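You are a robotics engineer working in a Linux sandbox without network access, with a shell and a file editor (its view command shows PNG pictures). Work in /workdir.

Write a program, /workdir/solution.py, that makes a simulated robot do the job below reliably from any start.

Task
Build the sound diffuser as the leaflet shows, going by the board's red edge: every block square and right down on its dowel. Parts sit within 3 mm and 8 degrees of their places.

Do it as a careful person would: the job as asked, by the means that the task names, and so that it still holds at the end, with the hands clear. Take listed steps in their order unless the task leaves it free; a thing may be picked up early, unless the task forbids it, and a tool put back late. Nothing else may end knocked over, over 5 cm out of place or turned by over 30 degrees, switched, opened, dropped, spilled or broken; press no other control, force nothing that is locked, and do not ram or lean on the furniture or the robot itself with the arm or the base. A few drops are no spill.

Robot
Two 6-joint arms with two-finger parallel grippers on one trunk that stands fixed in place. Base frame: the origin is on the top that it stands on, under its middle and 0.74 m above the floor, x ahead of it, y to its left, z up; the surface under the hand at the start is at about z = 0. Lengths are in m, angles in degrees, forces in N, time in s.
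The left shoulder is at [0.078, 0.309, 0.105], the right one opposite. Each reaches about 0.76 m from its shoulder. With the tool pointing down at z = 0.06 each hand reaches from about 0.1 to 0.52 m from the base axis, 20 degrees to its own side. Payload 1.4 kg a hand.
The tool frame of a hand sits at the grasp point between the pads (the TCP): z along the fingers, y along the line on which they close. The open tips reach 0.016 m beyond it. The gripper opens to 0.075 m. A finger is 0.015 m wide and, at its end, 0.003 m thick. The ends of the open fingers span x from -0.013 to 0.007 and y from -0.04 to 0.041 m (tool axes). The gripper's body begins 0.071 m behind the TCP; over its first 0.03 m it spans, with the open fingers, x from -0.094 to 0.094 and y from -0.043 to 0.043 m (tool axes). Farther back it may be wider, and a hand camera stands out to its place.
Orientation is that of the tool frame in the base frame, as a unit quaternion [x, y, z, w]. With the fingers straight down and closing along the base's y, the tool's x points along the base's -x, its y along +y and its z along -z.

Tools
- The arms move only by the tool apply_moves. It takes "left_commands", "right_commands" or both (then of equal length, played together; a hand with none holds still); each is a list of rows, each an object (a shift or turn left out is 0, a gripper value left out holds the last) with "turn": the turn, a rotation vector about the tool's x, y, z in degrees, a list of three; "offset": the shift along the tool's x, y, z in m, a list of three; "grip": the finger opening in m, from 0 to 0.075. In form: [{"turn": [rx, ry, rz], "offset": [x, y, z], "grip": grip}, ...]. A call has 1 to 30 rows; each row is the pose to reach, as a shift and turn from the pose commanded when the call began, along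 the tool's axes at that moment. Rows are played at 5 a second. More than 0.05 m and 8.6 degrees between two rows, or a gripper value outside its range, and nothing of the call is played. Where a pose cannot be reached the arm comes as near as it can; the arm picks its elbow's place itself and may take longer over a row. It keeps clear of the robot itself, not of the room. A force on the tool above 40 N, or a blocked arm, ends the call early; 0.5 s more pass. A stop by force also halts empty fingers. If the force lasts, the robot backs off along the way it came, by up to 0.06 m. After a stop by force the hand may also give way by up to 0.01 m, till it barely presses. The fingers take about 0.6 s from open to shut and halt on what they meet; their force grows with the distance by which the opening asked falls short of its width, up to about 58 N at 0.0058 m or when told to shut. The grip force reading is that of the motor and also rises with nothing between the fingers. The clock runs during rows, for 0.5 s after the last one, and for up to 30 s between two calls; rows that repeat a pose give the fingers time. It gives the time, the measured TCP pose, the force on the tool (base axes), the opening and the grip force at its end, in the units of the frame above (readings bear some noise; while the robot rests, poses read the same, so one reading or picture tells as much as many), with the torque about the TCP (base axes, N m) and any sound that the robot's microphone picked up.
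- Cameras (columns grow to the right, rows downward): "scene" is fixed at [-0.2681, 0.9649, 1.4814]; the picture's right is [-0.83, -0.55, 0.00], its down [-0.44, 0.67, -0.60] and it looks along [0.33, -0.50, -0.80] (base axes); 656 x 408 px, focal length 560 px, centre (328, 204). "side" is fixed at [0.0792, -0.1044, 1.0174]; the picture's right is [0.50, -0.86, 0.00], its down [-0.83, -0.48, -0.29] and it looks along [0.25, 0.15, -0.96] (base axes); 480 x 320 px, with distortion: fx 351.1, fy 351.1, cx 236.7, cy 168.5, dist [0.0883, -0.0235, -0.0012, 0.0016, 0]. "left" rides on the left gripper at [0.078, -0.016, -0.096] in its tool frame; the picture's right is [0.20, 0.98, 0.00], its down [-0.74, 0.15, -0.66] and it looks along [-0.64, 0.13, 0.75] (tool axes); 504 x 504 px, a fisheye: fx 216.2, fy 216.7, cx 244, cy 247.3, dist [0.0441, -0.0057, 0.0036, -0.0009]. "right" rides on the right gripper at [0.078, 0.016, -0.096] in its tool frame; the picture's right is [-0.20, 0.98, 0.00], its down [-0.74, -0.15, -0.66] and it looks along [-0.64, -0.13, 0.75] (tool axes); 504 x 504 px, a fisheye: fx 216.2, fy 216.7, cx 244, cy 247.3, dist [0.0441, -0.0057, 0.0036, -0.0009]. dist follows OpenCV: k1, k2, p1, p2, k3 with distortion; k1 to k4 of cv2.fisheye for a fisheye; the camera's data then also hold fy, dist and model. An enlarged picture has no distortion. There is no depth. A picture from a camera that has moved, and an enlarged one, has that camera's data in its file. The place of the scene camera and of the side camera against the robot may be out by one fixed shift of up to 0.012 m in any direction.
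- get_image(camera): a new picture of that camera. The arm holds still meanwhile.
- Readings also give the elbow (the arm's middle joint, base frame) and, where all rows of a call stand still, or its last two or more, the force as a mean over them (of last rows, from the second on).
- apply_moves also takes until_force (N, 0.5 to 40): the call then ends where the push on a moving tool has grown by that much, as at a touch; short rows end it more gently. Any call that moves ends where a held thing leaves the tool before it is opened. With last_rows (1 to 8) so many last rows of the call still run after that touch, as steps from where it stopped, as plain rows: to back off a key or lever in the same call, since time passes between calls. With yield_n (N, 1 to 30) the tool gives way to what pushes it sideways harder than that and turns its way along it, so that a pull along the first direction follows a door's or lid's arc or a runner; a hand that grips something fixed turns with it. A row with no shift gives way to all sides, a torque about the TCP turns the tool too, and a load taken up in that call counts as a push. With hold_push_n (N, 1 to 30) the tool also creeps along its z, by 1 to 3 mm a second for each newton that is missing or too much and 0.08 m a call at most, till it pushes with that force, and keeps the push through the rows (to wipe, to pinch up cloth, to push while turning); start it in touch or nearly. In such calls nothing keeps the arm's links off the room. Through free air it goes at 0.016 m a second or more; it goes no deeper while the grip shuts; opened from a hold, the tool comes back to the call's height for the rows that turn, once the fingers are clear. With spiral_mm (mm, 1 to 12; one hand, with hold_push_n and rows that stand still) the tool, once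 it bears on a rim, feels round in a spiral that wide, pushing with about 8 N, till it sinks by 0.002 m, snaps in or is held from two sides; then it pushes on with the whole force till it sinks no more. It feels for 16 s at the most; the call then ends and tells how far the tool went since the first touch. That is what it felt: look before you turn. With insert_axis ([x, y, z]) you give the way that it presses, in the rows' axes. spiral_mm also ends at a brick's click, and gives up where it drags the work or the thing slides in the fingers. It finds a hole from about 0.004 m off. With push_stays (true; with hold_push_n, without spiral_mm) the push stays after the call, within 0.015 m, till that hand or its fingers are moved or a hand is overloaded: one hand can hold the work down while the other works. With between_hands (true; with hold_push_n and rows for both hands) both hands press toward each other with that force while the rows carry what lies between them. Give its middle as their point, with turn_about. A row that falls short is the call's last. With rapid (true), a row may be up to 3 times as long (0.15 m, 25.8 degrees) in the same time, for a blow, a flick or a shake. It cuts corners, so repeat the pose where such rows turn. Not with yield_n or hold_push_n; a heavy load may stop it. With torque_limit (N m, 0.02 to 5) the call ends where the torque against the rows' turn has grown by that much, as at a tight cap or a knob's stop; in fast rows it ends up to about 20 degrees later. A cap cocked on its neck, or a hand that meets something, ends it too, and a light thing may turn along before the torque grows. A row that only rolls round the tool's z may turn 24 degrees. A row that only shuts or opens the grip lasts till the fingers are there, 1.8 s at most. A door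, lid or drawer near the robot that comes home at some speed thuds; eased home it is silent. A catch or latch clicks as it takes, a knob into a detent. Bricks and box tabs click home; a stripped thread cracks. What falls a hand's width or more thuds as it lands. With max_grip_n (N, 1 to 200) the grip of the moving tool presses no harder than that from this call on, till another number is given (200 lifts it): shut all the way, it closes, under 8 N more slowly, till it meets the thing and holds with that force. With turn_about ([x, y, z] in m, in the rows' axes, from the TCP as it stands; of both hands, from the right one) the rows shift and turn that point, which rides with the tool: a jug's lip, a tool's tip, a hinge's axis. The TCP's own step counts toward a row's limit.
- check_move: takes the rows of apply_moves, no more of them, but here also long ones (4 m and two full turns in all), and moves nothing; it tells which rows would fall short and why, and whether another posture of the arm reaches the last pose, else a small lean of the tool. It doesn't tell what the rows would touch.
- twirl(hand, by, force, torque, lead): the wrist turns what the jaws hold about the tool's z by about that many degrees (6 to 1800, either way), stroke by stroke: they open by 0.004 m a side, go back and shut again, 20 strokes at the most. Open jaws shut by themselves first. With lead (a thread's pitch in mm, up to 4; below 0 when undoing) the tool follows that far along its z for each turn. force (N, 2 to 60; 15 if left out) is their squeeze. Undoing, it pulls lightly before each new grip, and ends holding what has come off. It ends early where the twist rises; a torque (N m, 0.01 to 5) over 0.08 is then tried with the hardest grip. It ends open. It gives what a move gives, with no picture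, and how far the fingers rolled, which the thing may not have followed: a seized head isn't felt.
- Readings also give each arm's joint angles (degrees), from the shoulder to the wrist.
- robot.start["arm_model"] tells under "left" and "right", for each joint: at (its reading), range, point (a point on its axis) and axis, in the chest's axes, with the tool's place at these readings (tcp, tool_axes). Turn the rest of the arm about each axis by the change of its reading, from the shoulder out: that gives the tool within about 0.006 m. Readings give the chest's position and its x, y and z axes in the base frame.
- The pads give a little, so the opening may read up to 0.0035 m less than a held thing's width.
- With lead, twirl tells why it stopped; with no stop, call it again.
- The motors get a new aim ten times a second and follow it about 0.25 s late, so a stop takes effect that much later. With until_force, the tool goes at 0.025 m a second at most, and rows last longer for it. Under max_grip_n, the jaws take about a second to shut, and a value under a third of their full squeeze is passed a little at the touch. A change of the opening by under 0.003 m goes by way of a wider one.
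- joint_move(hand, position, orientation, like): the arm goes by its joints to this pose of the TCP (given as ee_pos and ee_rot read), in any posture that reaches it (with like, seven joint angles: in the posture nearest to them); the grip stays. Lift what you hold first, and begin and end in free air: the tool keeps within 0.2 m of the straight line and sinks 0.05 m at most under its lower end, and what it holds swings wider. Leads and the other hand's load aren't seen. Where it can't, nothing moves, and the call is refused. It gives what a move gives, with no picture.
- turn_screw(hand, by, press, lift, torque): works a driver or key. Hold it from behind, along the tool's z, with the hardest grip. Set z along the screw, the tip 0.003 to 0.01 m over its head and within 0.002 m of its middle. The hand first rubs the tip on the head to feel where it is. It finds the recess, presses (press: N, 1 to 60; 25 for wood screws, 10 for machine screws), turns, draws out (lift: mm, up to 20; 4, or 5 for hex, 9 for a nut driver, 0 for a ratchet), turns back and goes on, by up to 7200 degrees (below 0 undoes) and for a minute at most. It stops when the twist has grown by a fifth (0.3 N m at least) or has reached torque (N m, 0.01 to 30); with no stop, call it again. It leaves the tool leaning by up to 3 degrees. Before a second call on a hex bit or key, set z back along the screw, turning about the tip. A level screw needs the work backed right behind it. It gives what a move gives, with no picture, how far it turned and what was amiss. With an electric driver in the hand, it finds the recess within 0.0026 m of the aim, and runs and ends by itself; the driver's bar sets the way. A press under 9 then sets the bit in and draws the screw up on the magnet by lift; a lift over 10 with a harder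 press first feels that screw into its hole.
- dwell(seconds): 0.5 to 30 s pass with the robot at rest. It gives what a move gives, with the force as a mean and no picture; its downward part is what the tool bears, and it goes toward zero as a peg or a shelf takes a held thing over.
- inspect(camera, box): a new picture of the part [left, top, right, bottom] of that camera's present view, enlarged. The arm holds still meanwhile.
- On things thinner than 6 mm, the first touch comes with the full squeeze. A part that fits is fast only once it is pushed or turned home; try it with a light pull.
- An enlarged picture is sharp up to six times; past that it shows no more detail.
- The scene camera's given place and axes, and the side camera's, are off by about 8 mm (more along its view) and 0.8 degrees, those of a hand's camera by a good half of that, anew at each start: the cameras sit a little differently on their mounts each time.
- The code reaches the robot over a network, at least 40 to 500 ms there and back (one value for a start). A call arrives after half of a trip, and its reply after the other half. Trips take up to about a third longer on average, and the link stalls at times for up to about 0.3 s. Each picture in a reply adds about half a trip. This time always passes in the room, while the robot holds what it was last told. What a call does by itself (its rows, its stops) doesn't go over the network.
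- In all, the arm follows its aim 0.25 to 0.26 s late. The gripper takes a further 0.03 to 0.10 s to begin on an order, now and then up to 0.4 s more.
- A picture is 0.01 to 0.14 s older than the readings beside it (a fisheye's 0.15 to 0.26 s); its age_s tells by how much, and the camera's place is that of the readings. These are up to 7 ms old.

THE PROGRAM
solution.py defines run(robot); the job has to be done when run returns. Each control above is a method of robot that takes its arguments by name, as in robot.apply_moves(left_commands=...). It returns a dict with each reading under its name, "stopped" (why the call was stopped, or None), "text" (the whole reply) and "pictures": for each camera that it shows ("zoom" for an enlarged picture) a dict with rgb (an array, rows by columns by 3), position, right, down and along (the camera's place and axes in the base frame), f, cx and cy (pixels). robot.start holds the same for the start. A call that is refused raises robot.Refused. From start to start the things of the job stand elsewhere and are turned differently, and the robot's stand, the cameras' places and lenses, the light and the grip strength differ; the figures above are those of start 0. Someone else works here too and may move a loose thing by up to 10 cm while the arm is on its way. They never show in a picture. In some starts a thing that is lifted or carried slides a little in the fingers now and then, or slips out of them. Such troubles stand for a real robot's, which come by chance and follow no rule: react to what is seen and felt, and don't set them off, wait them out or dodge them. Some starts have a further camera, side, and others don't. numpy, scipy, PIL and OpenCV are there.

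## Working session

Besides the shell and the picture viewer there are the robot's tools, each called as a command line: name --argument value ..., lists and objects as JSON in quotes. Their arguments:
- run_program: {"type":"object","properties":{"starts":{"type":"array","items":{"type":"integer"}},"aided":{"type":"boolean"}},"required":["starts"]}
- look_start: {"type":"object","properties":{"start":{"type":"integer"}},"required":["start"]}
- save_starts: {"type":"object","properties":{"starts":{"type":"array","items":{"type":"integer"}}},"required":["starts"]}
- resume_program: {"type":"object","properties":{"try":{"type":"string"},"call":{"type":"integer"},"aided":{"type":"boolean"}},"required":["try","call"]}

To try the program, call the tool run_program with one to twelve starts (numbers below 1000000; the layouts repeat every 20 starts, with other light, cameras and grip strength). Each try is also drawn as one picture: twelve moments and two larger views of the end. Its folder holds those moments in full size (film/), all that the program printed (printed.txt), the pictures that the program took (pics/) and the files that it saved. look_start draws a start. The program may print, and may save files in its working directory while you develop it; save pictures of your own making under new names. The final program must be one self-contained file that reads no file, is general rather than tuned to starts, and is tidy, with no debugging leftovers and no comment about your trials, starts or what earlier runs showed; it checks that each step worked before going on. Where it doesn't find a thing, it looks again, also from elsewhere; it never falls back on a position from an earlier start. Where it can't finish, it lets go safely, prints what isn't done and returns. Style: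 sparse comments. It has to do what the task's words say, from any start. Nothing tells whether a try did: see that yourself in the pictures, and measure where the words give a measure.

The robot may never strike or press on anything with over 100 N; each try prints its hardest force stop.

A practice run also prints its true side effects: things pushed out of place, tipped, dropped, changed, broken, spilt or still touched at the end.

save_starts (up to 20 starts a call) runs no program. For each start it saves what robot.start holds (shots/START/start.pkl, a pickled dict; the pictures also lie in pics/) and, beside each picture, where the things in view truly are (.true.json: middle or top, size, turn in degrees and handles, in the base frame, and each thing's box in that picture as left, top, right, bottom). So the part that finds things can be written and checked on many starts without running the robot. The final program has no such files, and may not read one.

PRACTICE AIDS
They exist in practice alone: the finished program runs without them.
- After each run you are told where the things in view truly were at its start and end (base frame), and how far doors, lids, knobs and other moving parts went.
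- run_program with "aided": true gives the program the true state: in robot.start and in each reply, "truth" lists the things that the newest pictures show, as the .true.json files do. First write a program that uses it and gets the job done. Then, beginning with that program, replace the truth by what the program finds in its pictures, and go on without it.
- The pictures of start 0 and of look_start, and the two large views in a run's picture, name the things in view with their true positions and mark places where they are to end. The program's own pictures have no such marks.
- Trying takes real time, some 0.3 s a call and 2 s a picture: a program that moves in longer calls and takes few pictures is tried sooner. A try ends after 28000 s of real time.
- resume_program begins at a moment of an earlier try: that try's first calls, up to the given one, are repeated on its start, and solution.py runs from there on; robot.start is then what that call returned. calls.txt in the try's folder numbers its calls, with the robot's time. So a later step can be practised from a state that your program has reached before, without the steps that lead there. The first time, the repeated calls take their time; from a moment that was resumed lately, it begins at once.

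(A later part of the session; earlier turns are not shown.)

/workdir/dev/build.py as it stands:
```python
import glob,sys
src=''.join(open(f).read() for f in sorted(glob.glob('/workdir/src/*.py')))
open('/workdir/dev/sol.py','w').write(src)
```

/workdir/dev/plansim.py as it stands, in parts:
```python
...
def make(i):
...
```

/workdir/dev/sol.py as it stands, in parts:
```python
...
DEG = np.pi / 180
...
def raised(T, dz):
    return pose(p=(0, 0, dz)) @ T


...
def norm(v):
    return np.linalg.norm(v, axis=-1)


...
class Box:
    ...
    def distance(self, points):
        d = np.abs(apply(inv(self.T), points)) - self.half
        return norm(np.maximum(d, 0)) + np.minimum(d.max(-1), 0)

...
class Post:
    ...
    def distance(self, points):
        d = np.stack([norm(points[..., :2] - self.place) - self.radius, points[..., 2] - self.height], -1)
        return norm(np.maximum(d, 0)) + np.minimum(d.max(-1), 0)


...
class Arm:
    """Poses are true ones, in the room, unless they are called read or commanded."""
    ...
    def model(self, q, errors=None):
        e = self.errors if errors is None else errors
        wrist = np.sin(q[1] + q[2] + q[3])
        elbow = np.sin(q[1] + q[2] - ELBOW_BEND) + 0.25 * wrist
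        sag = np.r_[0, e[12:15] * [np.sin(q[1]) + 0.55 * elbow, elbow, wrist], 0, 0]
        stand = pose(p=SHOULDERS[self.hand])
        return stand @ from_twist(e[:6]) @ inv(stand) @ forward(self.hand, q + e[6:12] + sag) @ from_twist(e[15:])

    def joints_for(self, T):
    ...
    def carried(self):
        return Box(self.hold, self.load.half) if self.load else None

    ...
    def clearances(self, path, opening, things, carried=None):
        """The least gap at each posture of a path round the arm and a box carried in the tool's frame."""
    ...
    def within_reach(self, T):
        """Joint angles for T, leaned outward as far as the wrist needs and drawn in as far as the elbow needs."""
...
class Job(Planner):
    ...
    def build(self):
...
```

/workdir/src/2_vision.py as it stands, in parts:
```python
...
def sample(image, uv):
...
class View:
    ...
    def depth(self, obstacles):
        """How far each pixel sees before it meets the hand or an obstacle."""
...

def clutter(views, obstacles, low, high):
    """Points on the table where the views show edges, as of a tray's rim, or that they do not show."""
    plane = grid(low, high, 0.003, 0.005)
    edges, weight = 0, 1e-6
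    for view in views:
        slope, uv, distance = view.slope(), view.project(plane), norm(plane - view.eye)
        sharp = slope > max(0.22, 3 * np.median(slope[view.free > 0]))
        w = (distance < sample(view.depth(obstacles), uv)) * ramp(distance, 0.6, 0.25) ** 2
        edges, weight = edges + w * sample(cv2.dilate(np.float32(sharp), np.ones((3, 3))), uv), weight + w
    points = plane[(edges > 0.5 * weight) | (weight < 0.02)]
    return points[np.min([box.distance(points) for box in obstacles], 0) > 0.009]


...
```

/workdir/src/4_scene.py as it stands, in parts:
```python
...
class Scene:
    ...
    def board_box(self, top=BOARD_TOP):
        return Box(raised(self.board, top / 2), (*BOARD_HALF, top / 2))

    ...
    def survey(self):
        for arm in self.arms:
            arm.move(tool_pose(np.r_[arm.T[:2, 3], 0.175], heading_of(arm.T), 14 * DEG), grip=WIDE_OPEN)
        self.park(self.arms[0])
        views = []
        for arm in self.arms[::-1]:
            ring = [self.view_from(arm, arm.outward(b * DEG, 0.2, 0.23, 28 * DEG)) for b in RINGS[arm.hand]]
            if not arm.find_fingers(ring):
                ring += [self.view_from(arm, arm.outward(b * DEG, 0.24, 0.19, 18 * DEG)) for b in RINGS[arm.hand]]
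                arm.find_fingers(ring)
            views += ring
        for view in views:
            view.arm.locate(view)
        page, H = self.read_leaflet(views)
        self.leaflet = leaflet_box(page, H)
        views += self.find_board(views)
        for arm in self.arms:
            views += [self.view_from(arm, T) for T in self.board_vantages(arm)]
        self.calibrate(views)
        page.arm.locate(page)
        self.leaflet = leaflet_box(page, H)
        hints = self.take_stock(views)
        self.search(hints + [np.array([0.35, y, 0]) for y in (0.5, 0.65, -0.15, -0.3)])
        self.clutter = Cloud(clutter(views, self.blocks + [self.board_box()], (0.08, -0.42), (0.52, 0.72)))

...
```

View /workdir/v/m.png

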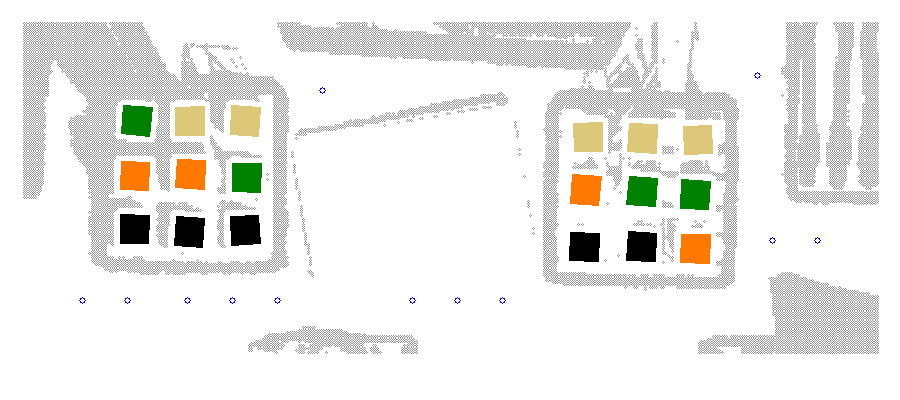

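```bash
cd /workdir; python3 - <<'E'
s=open('/workdir/src/2_vision.py').read()
s=s.replace("def clutter(views, obstacles, low, high):","def clutter(views, blocks, board, low, high):").replace("sample(view.depth(obstacles), uv)) * ramp","sample(view.depth(blocks + [board]), uv)) * ramp")
s=s.replace('''    return points[np.min([box.distance(points) for box in obstacles], 0) > 0.009]
''','''    between = [Post((a.middle + b.middle) / 2, 0.018, 0.1) for a, b in itertools.combinations(blocks, 2)
               if norm((a.middle - b.middle)[:2]) < 0.115]
    return points[np.min([thing.distance(points) for thing in blocks + between + [board]], 0) > 0.012]
''')
open('/workdir/src/2_vision.py','w').write(s)
s=open('/workdir/src/4_scene.py').read()
s=s.replace("clutter(views, self.blocks + [self.board_box()],","clutter(views, self.blocks, self.board_box(),")
open('/workdir/src/4_scene.py','w').write(s)
E
python3 dev/build.py; cd dev; python3 - <<'E'
from plansim import *
j=make(5);orig=Arm.route
def route(s,T,b,o):
    global last;last=(s,T,b,o);return orig(s,T,b,o)
Arm.route=route
try:
    with contextlib.redirect_stdout(io.StringIO()): j.build()
except RuntimeError: pass
s,T,b,o=last;print(s.joints/DEG,s.joints_for(T)/DEG,s.T[:3,3]*1e3,T[:3,3]*1e3)
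for h in (.2,.24,.28):
    v=[s.within_reach(raised(E,h-E[2,3])) for E in (s.T,T) if h>E[2,3]];print(h,[q if q is None else q/DEG for q in v],[q if q is None else s.model(q)[:3,3]*1e3 for q in v])
    if all(q is not None for q in v):
        P=[s.joints,*v,s.joints_for(T)];print(np.concatenate([s.clearances(np.linspace(a,c,8),o,b,s.carried()) for a,c in zip(P,P[1:])])*1e3)
E
```

```text
[-76.3  -9.3 117.8  46.9 -30.  -47.6] [-21.8   2.2  79.9  72.3  29.1  45.5] [184.   22.4 119.1] [354.1 124.8 237.1]
0.2 [array([-76.3,  -8. ,  98.2,  65.2, -30. , -47.6])] [array([184. ,  22.4, 200. ])]
[ 9.1  8.3  7.8  7.6  7.6  7.8  8.3  9.1  9.1 45.7 60.5 38.  15.3  2.4  4.2 11.8]
0.24 [array([-76.3,  -5.2,  86.2,  74.4, -30. , -47.6]), array([-21.8,   2.5,  78.9,  73.1,  29.1,  45.5])] [array([184. ,  22.4, 240. ]), array([354.1, 124.8, 240. ])]
[ 9.1  7.4  6.3  5.8  5.8  6.3  7.4  9.1  9.1 45.8 64.8 46.  28.5  8.4 10.1 14.6 14.6 14.2 13.8 13.4 13.  12.6 12.2 11.8]
0.28 [array([-76.3,  -0.8,  71.8,  84.5, -30. , -47.6]), array([-21.8,   7.3,  63.3,  83.8,  29.1,  45.5])] [array([184. ,  22.4, 280. ]), array([354.1, 124.8, 280. ])]
[ 9.1  6.   4.2  3.4  3.4  4.3  6.1  9.1  9.1 45.8 64.9 64.8 53.1 48.2 49.6 54.1 54.1 48.4 42.5 36.5 30.4 24.2 17.9 11.8]
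```

```bash
cd /workdir && ls -la . src dev runs && wc -l src/*.py && cat src/1_geom.py
```

```text
.:
total 48
drwxr-xr-x  9 agent agent 4096 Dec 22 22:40 .
drwxr-xr-x 22 root  root  4096 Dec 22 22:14 ..
drwxr-xr-x  3 agent agent 4096 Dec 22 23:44 dev
-rw-r--r--  1 agent agent  739 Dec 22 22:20 mont.py
drwxr-xr-x  2 agent agent 4096 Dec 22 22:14 pics
drwxr-xr-x 18 agent agent 4096 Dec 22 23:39 runs
-rw-r--r--  1 agent agent 1044 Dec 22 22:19 sheet.py
drwxr-xr-x 22 agent agent 4096 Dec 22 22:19 shots
-rw-r--r--  1 agent agent  683 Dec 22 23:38 solution.py
drwxr-xr-x  2 agent agent 4096 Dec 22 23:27 src
drwxr-xr-x  3 agent agent 4096 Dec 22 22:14 start0
drwxr-xr-x  2 agent agent 4096 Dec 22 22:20 v

dev:
total 212
drwxr-xr-x 3 agent agent  4096 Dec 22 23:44 .
drwxr-xr-x 9 agent agent  4096 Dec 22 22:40 ..
drwxr-xr-x 2 agent agent  4096 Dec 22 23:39 __pycache__
-rw-r--r-- 1 agent agent   461 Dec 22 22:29 a1.py
-rw-r--r-- 1 agent agent  1237 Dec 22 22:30 a2.py
-rw-r--r-- 1 agent agent   761 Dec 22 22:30 a3.py
-rw-r--r-- 1 agent agent  1397 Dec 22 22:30 a4.py
-rw-r--r-- 1 agent agent  2485 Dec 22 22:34 a5.py
-rw-r--r-- 1 agent agent   892 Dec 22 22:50 b1.py
-rw-r--r-- 1 agent agent  2701 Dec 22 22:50 b2.py
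-rw-r--r-- 1 agent agent  1107 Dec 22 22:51 b3.py
-rw-r--r-- 1 agent agent   135 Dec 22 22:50 build.py
-rw-r--r-- 1 agent agent  2454 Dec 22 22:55 c1.py
-rw-r--r-- 1 agent agent  1674 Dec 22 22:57 c2.py
-rw-r--r-- 1 agent agent  1973 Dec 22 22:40 collect.py
-rw-r--r-- 1 agent agent  1465 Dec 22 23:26 d1.py
-rw-r--r-- 1 agent agent   777 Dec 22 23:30 d2.py
-rw-r--r-- 1 agent agent   725 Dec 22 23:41 d3.py
-rw-r--r-- 1 agent agent   988 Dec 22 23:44 e1.py
-rw-r--r-- 1 agent agent  1973 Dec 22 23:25 harness.py
-rw-r--r-- 1 agent agent  3579 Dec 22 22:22 kin.py
-rwxr-xr-x 1 agent agent   313 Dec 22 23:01 mk.sh
-rw-r--r-- 1 agent agent   341 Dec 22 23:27 notes.py
-rw-r--r-- 1 agent agent   791 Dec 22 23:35 p2.py
-rw-r--r-- 1 agent agent  1082 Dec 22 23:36 p3.py
-rw-r--r-- 1 agent agent  3692 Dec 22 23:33 plansim.py
-rw-r--r-- 1 agent agent  1658 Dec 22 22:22 rec.py
-rw-r--r-- 1 agent agent   169 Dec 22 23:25 replay.py
-rw-r--r-- 1 agent agent 89128 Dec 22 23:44 sol.py
-rw-r--r-- 1 agent agent  1214 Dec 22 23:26 st.py
-rw-r--r-- 1 agent agent   449 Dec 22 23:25 tm.py
-rw-r--r-- 1 agent agent  2204 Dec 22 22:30 trk0.py

runs:
total 72
drwxr-xr-x 18 agent agent 4096 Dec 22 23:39 .
drwxr-xr-x  9 agent agent 4096 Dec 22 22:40 ..
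drwxr-xr-x  4 agent agent 4096 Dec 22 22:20 002_start13
drwxr-xr-x  4 agent agent 4096 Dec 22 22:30 003_start13
drwxr-xr-x  4 agent agent 4096 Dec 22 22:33 004_start13
drwxr-xr-x  4 agent agent 4096 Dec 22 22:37 005_start13
drwxr-xr-x  4 agent agent 4096 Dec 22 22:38 006_start13
drwxr-xr-x  4 agent agent 4096 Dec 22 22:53 007_start0
drwxr-xr-x  4 agent agent 4096 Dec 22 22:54 007_start3
drwxr-xr-x  4 agent agent 4096 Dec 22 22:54 007_start8
drwxr-xr-x  4 agent agent 4096 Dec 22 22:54 008_start11
drwxr-xr-x  4 agent agent 4096 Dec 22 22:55 008_start16
drwxr-xr-x  4 agent agent 4096 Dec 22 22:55 008_start18
drwxr-xr-x  4 agent agent 4096 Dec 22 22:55 008_start2
drwxr-xr-x  4 agent agent 4096 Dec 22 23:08 009_start0
drwxr-xr-x  4 agent agent 4096 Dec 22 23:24 010_start1
drwxr-xr-x  4 agent agent 4096 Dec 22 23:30 011_start1
drwxr-xr-x  4 agent agent 4096 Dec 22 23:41 012_start18

src:
total 104
drwxr-xr-x 2 agent agent  4096 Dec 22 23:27 .
drwxr-xr-x 9 agent agent  4096 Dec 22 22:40 ..
-rw-r--r-- 1 agent agent  7503 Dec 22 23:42 1_geom.py
-rw-r--r-- 1 agent agent 28088 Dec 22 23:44 2_vision.py
-rw-r--r-- 1 agent agent 14821 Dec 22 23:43 3_arm.py
-rw-r--r-- 1 agent agent 17274 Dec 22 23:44 4_scene.py
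-rw-r--r-- 1 agent agent 21442 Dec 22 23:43 5_job.py
  248 src/1_geom.py
  528 src/2_vision.py
  294 src/3_arm.py
  328 src/4_scene.py
  438 src/5_job.py
 1836 total
"""Builds the sound diffuser: reads the leaflet's plan and sets each block on its dowel, shortest first."""
import functools
import itertools
from collections import namedtuple

import cv2
import numpy as np
from scipy.ndimage import uniform_filter
from scipy.optimize import least_squares
from scipy.spatial import cKDTree
from scipy.spatial.transform import Rotation

DEG = np.pi / 180
SHORT, MEDIUM, LONG, TALL, RED = range(5)
WOOD = TALL
NAMES = ("short", "medium", "long", "tall")
HEIGHTS = (0.030, 0.055, 0.080, 0.105)
SIDE = 0.038
CHAMFER = 0.0003
PITCH = 0.041
BOARD_HALF = np.array([0.14, 0.085])
BOARD_TOP = 0.021
STRIP = 0.015
PLAN_CELL = 0.02
DOWEL = 0.014
DOWEL_RADIUS = 0.004
CELLS = {(i, j): np.array([(i - 2.5) * PITCH, (j - 1) * PITCH + 0.0062, BOARD_TOP])
         for i in range(6) for j in range(3)}

SHOULDERS = {"left": np.array([0.06, 0.3, 0.105]), "right": np.array([0.06, -0.3, 0.105])}
LINKS = (0.02, 0.264, 0.25224, 0.074)
ELBOW_BEND = 13.761 * DEG
WRIST_TO_TCP = np.array([0.044, 0.0, 0.1663])
JOINT_LOW = np.array([-140, -60, 30, -88, -88, -118]) * DEG
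JOINT_HIGH = np.array([140, 118, 165, 88, 88, 118]) * DEG


# ---------------------------------------------------------------- geometry

def rot_x(a):
    c, s = np.cos(a), np.sin(a)
    return np.array([[1, 0, 0], [0, c, -s], [0, s, c]])


def rot_y(a):
    c, s = np.cos(a), np.sin(a)
    return np.array([[c, 0, s], [0, 1, 0], [-s, 0, c]])


def rot_z(a):
    c, s = np.cos(a), np.sin(a)
    return np.array([[c, -s, 0], [s, c, 0], [0, 0, 1]])


def pose(R=None, p=(0, 0, 0)):
    T = np.eye(4)
    T[:3, 3] = p
    if R is not None:
        T[:3, :3] = R
    return T


def poses(turns, places):
    """Every turn at every place."""
    T = np.tile(np.eye(4), (len(turns), len(places), 1, 1))
    T[..., :3, :3], T[..., :3, 3] = np.array(turns)[:, None], places
    return T.reshape(-1, 4, 4)


def inv(T):
    return pose(T[:3, :3].T, -T[:3, :3].T @ T[:3, 3])


def apply(T, points):
    return np.asarray(points) @ T[:3, :3].T + T[:3, 3]


def from_twist(v):
    return pose(cv2.Rodrigues(np.array(v[3:], float))[0], v[:3])


def to_twist(T):
    return np.r_[T[:3, 3], Rotation.from_matrix(T[:3, :3]).as_rotvec()]


def blend(A, B, t):
    return A @ from_twist(to_twist(inv(A) @ B) * t)


def raised(T, dz):
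    return pose(p=(0, 0, dz)) @ T


def yaw_of(T):
    return np.arctan2(T[1, 0], T[0, 0])


def levelled(T, z=0.0):
    return pose(rot_z(yaw_of(T)), (T[0, 3], T[1, 3], z))


def wrap(a, period=2 * np.pi):
    return (a + period / 2) % period - period / 2


def norm(v):
    return np.linalg.norm(v, axis=-1)


def unit(v):
    return v / (norm(v)[..., None] + 1e-12)


def spread(mm, deg):
    """Covariance of a twist from its standard deviations."""
    return np.diag(np.r_[np.full(3, 1e-3) * mm, np.full(3, DEG) * deg] ** 2)


def carry_spread(T, cov):
    """Covariance of a twist about frame T, given in the frame that T stands in."""
    R, p = T[:3, :3], T[:3, 3]
    A = np.block([[R, np.cross(p, R.T).T], [np.zeros((3, 3)), R]])
    return A @ cov @ A.T


def tool_pose(p, heading, tilt):
    """Fingers down, leaning by tilt toward heading, closing across the heading."""
    return pose(rot_z(heading) @ rot_y(np.pi - tilt), p)


def heading_of(T):
    return np.arctan2(-T[0, 1], T[1, 1])


def tilt_of(T):
    return np.arctan2(-T[2, 0], -T[2, 2])


def forward(hand, q):
    a, b = q[1] + q[2] - ELBOW_BEND, q[1] + q[2] + q[3]
    r = LINKS[0] + LINKS[1] * np.sin(q[1]) + LINKS[2] * np.sin(a) + LINKS[3] * np.sin(b)
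    z = LINKS[1] * np.cos(q[1]) + LINKS[2] * np.cos(a) + LINKS[3] * np.cos(b)
    R = rot_z(q[0]) @ rot_y(b) @ rot_x(q[4]) @ rot_z(q[5])
    return pose(R, SHOULDERS[hand] + [r * np.cos(q[0]), r * np.sin(q[0]), z] + R @ WRIST_TO_TCP)


def inverse(hand, T):
    """Joint angles for a tool pose; beyond reach the elbow comes out past its limit."""
    R = T[:3, :3]
    w = T[:3, 3] - R @ WRIST_TO_TCP - SHOULDERS[hand]
    q0 = np.arctan2(w[1], w[0])
    M = rot_z(-q0) @ R
    pitch = np.arctan2(M[0, 2], M[2, 2]) % (2 * np.pi)
    r = np.hypot(w[0], w[1]) - LINKS[0] - LINKS[3] * np.sin(pitch)
    z = w[2] - LINKS[3] * np.cos(pitch)
    k = (r * r + z * z - LINKS[1] ** 2 - LINKS[2] ** 2) / (2 * LINKS[1] * LINKS[2])
    bend = np.arccos(max(k, -1)) if k < 0.96 else -k
    q1 = np.arctan2(r, z) - np.arctan2(LINKS[2] * np.sin(bend), LINKS[1] + LINKS[2] * k)
    q2 = bend + ELBOW_BEND
    return np.array([q0, q1, q2, pitch - q1 - q2, np.arcsin(np.clip(-M[1, 2], -1, 1)), np.arctan2(M[1, 0], M[1, 1])])


def link_points(hand, q):
    upper, lower = (rot_z(q[0]) @ rot_y(a)[:, 2] for a in (q[1], q[1] + q[2] - ELBOW_BEND))
    shoulder = SHOULDERS[hand] + LINKS[0] * rot_z(q[0])[:, 0]
    points = [shoulder + d * upper for d in (0.15, 0.2, LINKS[1])]
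    return points + [points[-1] + d * lower for d in (0.08, 0.16, LINKS[2])]


def joint_margin(q):
    return min((q - JOINT_LOW).min(), (JOINT_HIGH - q).min())


class Box:
    def __init__(self, T, half):
        self.T, self.half = T, np.asarray(half, float)

    @property
    def middle(self):
        return self.T[:3, 3]

    def distance(self, points):
        d = np.abs(apply(inv(self.T), points)) - self.half
        return norm(np.maximum(d, 0)) + np.minimum(d.max(-1), 0)

    def entry(self, eye, rays, grow):
        """At what multiple of each ray the box is met; infinite where it is missed."""
        o, d = apply(inv(self.T), eye), rays @ self.T[:3, :3]
        d[np.abs(d) < 1e-9] = 1e-9
        a, b = (-self.half - grow - o) / d, (self.half + grow - o) / d
        near, far = np.minimum(a, b).max(-1), np.maximum(a, b).min(-1)
        return np.where((near < far) & (far > 0), near, np.inf)

    def lattice(self, counts=(2, 2, 2)):
        """Points through the box; by default its corners."""
        return apply(self.T, np.array(list(itertools.product(*(np.linspace(-1, 1, n) for n in counts)))) * self.half)

    def top(self):
        return self.middle[2] + np.abs(self.T[2, :3]) @ self.half

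    def bottom(self):
        return self.middle[2] - np.abs(self.T[2, :3]) @ self.half


class Post:
    def __init__(self, place, radius, height):
        self.place, self.radius, self.height = place[:2], radius, height

    def distance(self, points):
        d = np.stack([norm(points[..., :2] - self.place) - self.radius, points[..., 2] - self.height], -1)
        return norm(np.maximum(d, 0)) + np.minimum(d.max(-1), 0)


class Cloud:
    def __init__(self, points):
        self.tree = cKDTree(points)

    def distance(self, points):
        return np.minimum(self.tree.query(points, distance_upper_bound=0.07)[0], 1.0)


def block_half(kind):
    return np.array([SIDE, SIDE, HEIGHTS[kind]]) / 2


class Block(Box):
    """Its frame is at its middle, with the hole at the -z end."""

    def __init__(self, kind, T):
        super().__init__(T, block_half(kind))
        self.kind = kind
        self.cell = self.on_board = None
        self.fallen = False
        self.failures = []

    def upright(self):
        return self.T[2, 2] > 0.8

    def resting_frame(self):
        """The quarter turns of its frame that bring its z nearest to the vertical."""
        turns = [rot_x(a * DEG) for a in (0, 90, 180, 270)] + [rot_y(a * DEG) for a in (90, 270)]
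        return max(turns, key=lambda S: self.T[2, :3] @ S[:, 2]).round()

    def gap(self, others):
        skin = self.lattice((5, 5, 7))
        return min((other.distance(skin).min() for other in others), default=1.0)
```

```bash
cd /workdir && cat src/3_arm.py
```

```text
# ---------------------------------------------------------------- an arm

MOUNTS = {"left": from_twist([0.07802, -0.01605, -0.0966, -0.59965, -0.48779, 1.30351]),
          "right": from_twist([0.07861, 0.01613, -0.09601, -0.51498, -0.63231, 1.68968])}
# A finger's outline as its hand's camera sees it; y counts from the pad.
FINGER_BACK = np.array([[3.7, 26.9, -56.2], [4.8, 7.0, -10.6], [4.4, 2.5, 16.0]]) * 1e-3
FINGER_FRONT = np.array([[4.4, 0.0, 16.0], [-5.4, -0.4, 15.5], [-18.6, -0.2, 1.7], [-56.0, 2.3, -39.6]]) * 1e-3
# Balls (x, y, z, radius) that cover a finger and the rest of the hand.
FINGER_BALLS = np.array([[-5, 1, 14, 2], [3, 1, 14, 2], [2, 3, 2, 3], [2, 4, -10, 4], [-12, 2, 5, 3], [-20, 4, -5, 5],
                         [-2, 6, -22, 7], [-2, 10, -36, 9], [-30, 6, -20, 8], [-4, 16, -54, 12], [-45, 8, -38, 10],
                         [-28, 14, -48, 12], [-64, 12, -52, 12], [-84, 12, -56, 12]]) * 1e-3
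HAND_BALLS = np.array([[-5, -40, -78, 16], [-5, 40, -78, 16], [-5, 0, -78, 16], [-80, -40, -74, 16], [-80, 0, -70, 16],
                       [-80, 40, -74, 16], [-44, 0, -100, 36], [-44, 0, -160, 36], [-105, 0, -166, 42]]) * 1e-3
# Spread of the arm's errors: its stand, joint zeros, sag at three joints, and the hand's seat.
ERROR_SPREAD = np.r_[[0.004] * 3, [0.9 * DEG] * 3, [1.5 * DEG] * 6, [1.0 * DEG] * 3, [0.002] * 3, [0.7 * DEG] * 3]
CAMERA_SPREAD = spread(1.2, 0.35)
PAD = np.array([-0.002, 0.0, 0.008])
WIDE_OPEN = 0.075
MM_DEG = np.r_[[1e3] * 3, [1 / DEG] * 3]  # DBG


class Trouble(Exception):
    """A step did not work."""


class Arm:
    """Poses are true ones, in the room, unless they are called read or commanded."""

    def __init__(self, robot, hand):
        self.robot, self.hand = robot, hand
        self.mount = MOUNTS[hand]
        self.errors = np.zeros(len(ERROR_SPREAD))
        self.drift = np.eye(4)
        self.balance = np.ones(3)
        self.load = self.hold = None
        self.friction = 1.0
        self._note(robot.start)
        self.commanded = self.read

    def _note(self, reply):
        j = np.array(reply[self.hand + "_joint angles"]) * DEG
        s = -1 if self.hand == "left" else 1
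        by_joints = forward(self.hand, [s * j[0], j[1], j[3], j[4], s * (j[5] - np.pi / 2), s * j[6]])
        by_pose = pose(Rotation.from_quat(reply[self.hand + "_ee_rot"]).as_matrix())
        self.read = pose(blend(by_joints, by_pose, 0.5)[:3, :3], reply[self.hand + "_ee_pos"])
        self.opening = reply[self.hand + "_gripper_width"]
        self.force = np.array(reply[self.hand + "_force"])

    def model(self, q, errors=None):
        e = self.errors if errors is None else errors
        wrist = np.sin(q[1] + q[2] + q[3])
        elbow = np.sin(q[1] + q[2] - ELBOW_BEND) + 0.25 * wrist
        sag = np.r_[0, e[12:15] * [np.sin(q[1]) + 0.55 * elbow, elbow, wrist], 0, 0]
        stand = pose(p=SHOULDERS[self.hand])
        return stand @ from_twist(e[:6]) @ inv(stand) @ forward(self.hand, q + e[6:12] + sag) @ from_twist(e[15:])

    def joints_for(self, T):
        read = T = inv(self.drift) @ T
        for _ in range(3):
            q = inverse(self.hand, read)
            if q[2] < 0:
                return q
            read = read @ inv(self.model(q)) @ T
        return inverse(self.hand, read)

    @property
    def joints(self):
        return inverse(self.hand, self.read)

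    @property
    def T(self):
        return self.drift @ self.model(self.joints)

    def holds(self):
        return abs(self.opening - SIDE + 0.001) < 0.004

    def carried(self):
        return Box(self.hold, self.load.half) if self.load else None

    def outward(self, bearing, radius, z, tilt):
        return tool_pose(np.r_[SHOULDERS[self.hand][:2] + radius * rot_z(bearing)[:2, 0], z], bearing, tilt)

    def bearing(self, point):
        d = point - SHOULDERS[self.hand]
        return np.arctan2(d[1], d[0])

    def clearances(self, path, opening, things, carried=None):
        """The least gap at each posture of a path round the arm and a box carried in the tool's frame."""
        finger = FINGER_BALLS + [0, opening / 2, 0, 0]
        camera = apply(self.mount, [0, 0, -0.01])
        balls = [finger, finger * [1, -1, 1, 1], HAND_BALLS, [[*camera, 0.02], [*camera * [0.5, 0.6, 1.08], 0.012]]]
        balls = np.vstack(balls + ([np.c_[carried.lattice((3, 3, 3)), np.zeros(27)]] if carried else []))
        hand = np.array([apply(self.model(q), balls[:, :3]) for q in path])
        points = np.concatenate([hand, [link_points(self.hand, q) for q in path]], 1)
        gaps = np.min([points[..., 2]] + [thing.distance(points) for thing in things], 0)
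        gaps -= np.r_[balls[:, 3], np.full(points.shape[1] - len(balls), 0.04)]
        # The robot keeps clear of its own shoulder by its readings.
        as_read = np.array([apply(forward(self.hand, q), balls[:, :3]) for q in path])
        own = Post(SHOULDERS[self.hand], 0.069, 0.155).distance(as_read) - balls[:, 3]
        return np.minimum(gaps.min(1), own.min(1))

    def within_reach(self, T):
        """Joint angles for T, leaned outward as far as the wrist needs and drawn in as far as the elbow needs."""
        ahead, side, _ = rot_z(self.bearing(T[:3, 3])).T
        lean = Rotation.from_rotvec(-2 * DEG * side).as_matrix()
        for _ in range(30):
            q = self.joints_for(T)
            if joint_margin(q) > 1.5 * DEG:
                return q
            too_far = q[2] < JOINT_LOW[2] + 1.5 * DEG
            T = pose(T[:3, :3], T[:3, 3] - 0.005 * ahead) if too_far else pose(lean @ T[:3, :3], T[:3, 3])
        return None

    def play(self, reads, grip=None, free=True, **options):
        """Commands these poses one after another and tells why the move was stopped, if it was."""
        for first in range(0, len(reads), 30):
            rows = []
            for T in reads[first:first + 30]:
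                v = to_twist(inv(self.commanded) @ T)
                rows.append({"offset": v[:3].tolist(), "turn": (v[3:] / DEG).tolist()})
                if grip is not None:
                    rows[-1]["grip"] = float(grip)
            try:
                reply = self.robot.apply_moves(**{self.hand + "_commands": rows}, **options)
            except self.robot.Refused as refusal:
                raise Trouble(f"a move was refused ({refusal})") from None
            self._note(reply)
            if reply["stopped"]:
                print("    STOP", self.hand, reply["stopped"])  # DBG
                self.commanded = self.read
                return reply["stopped"]
            self.commanded = T
            if free:
                # Rows count from the last command, so this makes the next ones take up part of the lag.
                self.commanded = blend(T, self.read, 0.6)
                self.friction += 0.1 * (abs(self.force[2]) - self.friction)
        return None

    def read_for(self, T):
        q = self.joints_for(T)
        if joint_margin(q) < 0:
            raise Trouble("a pose is out of reach")
        return forward(self.hand, q)

    def line(self, *goals, step=0.02, rest=0, **options):
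        reads = [self.commanded]
        for goal in map(self.read_for, goals):
            start = reads[-1]
            v = to_twist(inv(start) @ goal)
            count = int(max(norm(v[:3]) / step, norm(v[3:]) / (5 * DEG))) + 1
            reads += [blend(start, goal, (i + 1) / count) for i in range(count)]
        return self.play(reads[1:] + reads[-1:] * rest, **options)

    def move(self, *goals, **options):
        if self.line(*goals, **options):
            raise Trouble("the arm was stopped")

    def feel(self, goal, step, force=8):
        """A straight move that ends at a touch."""
        return self.line(goal, step=step, free=False, until_force=float(min(force + 3 * self.friction, 32)))

    def grip(self, opening, **options):
        return self.play([self.commanded], grip=opening, free=False, **options)

    def settle(self, T, point=(0, 0, 0), tolerance=0.0005, tries=3):
        """Goes to T again and again till the given point of the tool is there."""
        for _ in range(tries):
            now = self.T
            miss = (apply(now, point) - apply(T, point)) * [1, 1, 0.3]
            if norm(miss) < tolerance and norm(to_twist(inv(now) @ T)[3:]) < 0.8 * DEG:
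                break
            self.move(T)

    def rise(self, height, **options):
        """Goes straight up, and leans outward only where the wrist needs it."""
        path = [self.within_reach(raised(self.T, dz)) for dz in np.linspace(0, height, int(height / 0.012) + 2)[1:]]
        return self.play([forward(self.hand, q) for q in itertools.takewhile(lambda q: q is not None, path)], **options)

    def route(self, T, boxes, opening):
        """The lowest way to T that keeps clear of the boxes, as joint angles."""
        start, goal = inverse(self.hand, self.commanded), self.joints_for(T)
        if joint_margin(goal) < 0:
            return None
        ends, best = (self.model(start), T), (-0.012, None)
        low = min(E[2, 3] for E in ends)
        for height in np.arange(low, max(0.3, low + 0.1), 0.02):
            vias = [self.within_reach(raised(E, height - E[2, 3])) for E in ends if height > E[2, 3] + 0.002]
            if any(q is None for q in vias):
                continue
            stops = [start, *vias, goal]
            path = np.vstack([np.linspace(a, b, int(np.abs(a - b).max() / (2 * DEG)) + 2)
                              for a, b in zip(stops, stops[1:])])
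            gaps = self.clearances(path, opening, boxes, self.carried())
            gone = np.r_[0, np.cumsum(np.abs(np.diff(path, axis=0)).max(1))]
            wanted = np.minimum(0.018, np.minimum(gaps[0] + 0.05 * gone, gaps[-1] + 0.05 * (gone[-1] - gone)) - 0.003)
            slack = (gaps - wanted).min()
            if slack >= 0:
                return path
            if slack > best[0]:
                best = (slack, path)
        return best[1]

    def travel(self, T, boxes, grip=None):
        self.drift = np.eye(4)
        path = self.route(T, boxes, max(self.opening, grip or 0))
        if path is None:
            raise Trouble("there is no clear way")
        reads = [self.commanded] + [forward(self.hand, q) for q in path[1:]]
        steps = np.array([to_twist(inv(a) @ b) for a, b in zip(reads, reads[1:])])
        cost = np.r_[0, np.cumsum(np.maximum(norm(steps[:, :3]) / 0.032, norm(steps[:, 3:]) / (7.5 * DEG)) + 1e-6)]
        pace = np.r_[0.4, np.ones(int(cost[-1])), 0.6, 0.25]
        at = np.interp(np.cumsum(pace) / pace.sum() * cost[-1], cost, np.arange(len(reads)))
        rows = [blend(reads[int(t)], reads[int(t) + 1], t % 1) for t in at[:-1]]
        if self.play(rows + reads[-1:] * 2, grip):
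            raise Trouble("the arm was stopped on its way")

    def look(self):
        view = View(self.robot.get_image(camera=self.hand)["pictures"][self.hand], self.balance)
        return self.adopt(view)

    def zoom(self, box):
        view = View(self.robot.inspect(camera=self.hand, box=[int(b) for b in box])["pictures"]["zoom"], self.balance)
        return self.adopt(view)

    def adopt(self, view):
        view.arm, view.opening = self, self.opening
        self.read = view.read_T @ inv(MOUNTS[self.hand])
        view.joints = self.joints
        self.locate(view)
        return view

    def locate(self, view):
        """Sets the pose of a view from this hand, and masks the hand out of it."""
        view.T = self.mount
        view.unmasked = view.__dict__.get("unmasked", view.free)
        hand = np.zeros(view.free.shape, np.uint8)
        for side in (-1, 1):
            finger = (np.vstack([FINGER_BACK, FINGER_FRONT]) + [0, view.opening / 2, 0]) * [1, side, 1]
            root = np.vstack([finger[[0, 6]], finger[[0, 6]] - [0, 0, 0.03]])
            for part in (finger[1:6], np.vstack([finger[[1, 5]], root])):
                cv2.fillConvexPoly(hand, view.outline(part), 1)
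        body = Box(pose(p=(-0.044, 0, -0.13)), (0.052, 0.07, 0.078))
        cv2.fillConvexPoly(hand, view.outline(body.lattice()), 1)
        margin = 31 if self.mount is MOUNTS[self.hand] else 7
        view.free = view.unmasked * (1 - cv2.dilate(hand, np.ones((margin, margin))))
        view.T = self.drift @ self.model(view.joints) @ self.mount

    def find_fingers(self, views):
        """Learns how the camera sits on the hand from the fingers' outline in the mean of its pictures."""
        first = views[0]
        view = View({"rgb": np.mean([v.rgb for v in views], 0), "f": first.focal[0], "fy": first.focal[1],
                     "cx": first.centre[0] + 0.5, "cy": first.centre[1] + 0.5, "model": first.lens, "dist": first.dist,
                     **dict(zip(("right", "down", "along", "position"), MOUNTS[self.hand][:3].T))})

        def marks(view, T):
            found = []
            for side, (chain, inward) in itertools.product((-1, 1), ((FINGER_BACK, -1), (FINGER_FRONT, 1))):
                points = (chain + [0, first.opening / 2, 0]) * [1, side, 1]
                found += [edge_marks(view, T, a, b, (0, side * inward, 0), SHORT) for a, b in zip(points, points[1:])]
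            return np.vstack(found)

        cov = carry_spread(view.T, spread(4, 0.3))
        fit = max((Fit([view], marks, np.eye(4), cov, (reach, reach / 2, 4, 2)) for reach in (30, 20, 10)),
                  key=lambda f: f.support)
        print("  fingers", self.hand, round(fit.support, 2), (fit.twist[:3] * 1e3).round(1))  # DBG
        if fit.support > 0.6:
            self.mount = inv(fit.T) @ view.T
        return fit.support > 0.6


def calibrate(arms, sightings, board):
    """Fits the arms' errors and the board's pose to sightings (view, board in its camera, covariance)."""
    count = len(ERROR_SPREAD)
    weights = [np.linalg.cholesky(np.linalg.inv(cov + carry_spread(inv(seen), spread(0.5, 0.15)))).T
               for _, seen, cov in sightings]

    def board_at(x):
        return board @ pose(rot_z(x[-1] * 10 * DEG), (x[-3] * 0.05, x[-2] * 0.05, 0))

    def residuals(x):
        errors = {arm: x[i * count:(i + 1) * count] * ERROR_SPREAD for i, arm in enumerate(arms)}
        to_board = inv(board_at(x))
        return np.concatenate([W @ to_twist(to_board @ v.arm.model(v.joints, errors[v.arm]) @ v.arm.mount @ seen)
                               for (v, seen, _), W in zip(sightings, weights)] + [x])

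    x = np.r_[np.concatenate([arm.errors / ERROR_SPREAD for arm in arms]), 0, 0, 0]
    for loss in ("soft_l1", "cauchy"):
        result = least_squares(residuals, x, loss=loss, f_scale=2.5, max_nfev=15, ftol=1e-3)
        x = result.x
    for i, arm in enumerate(arms):
        arm.errors = x[i * count:(i + 1) * count] * ERROR_SPREAD
    return board_at(x), norm(result.fun[:6 * len(sightings)].reshape(-1, 6))
```

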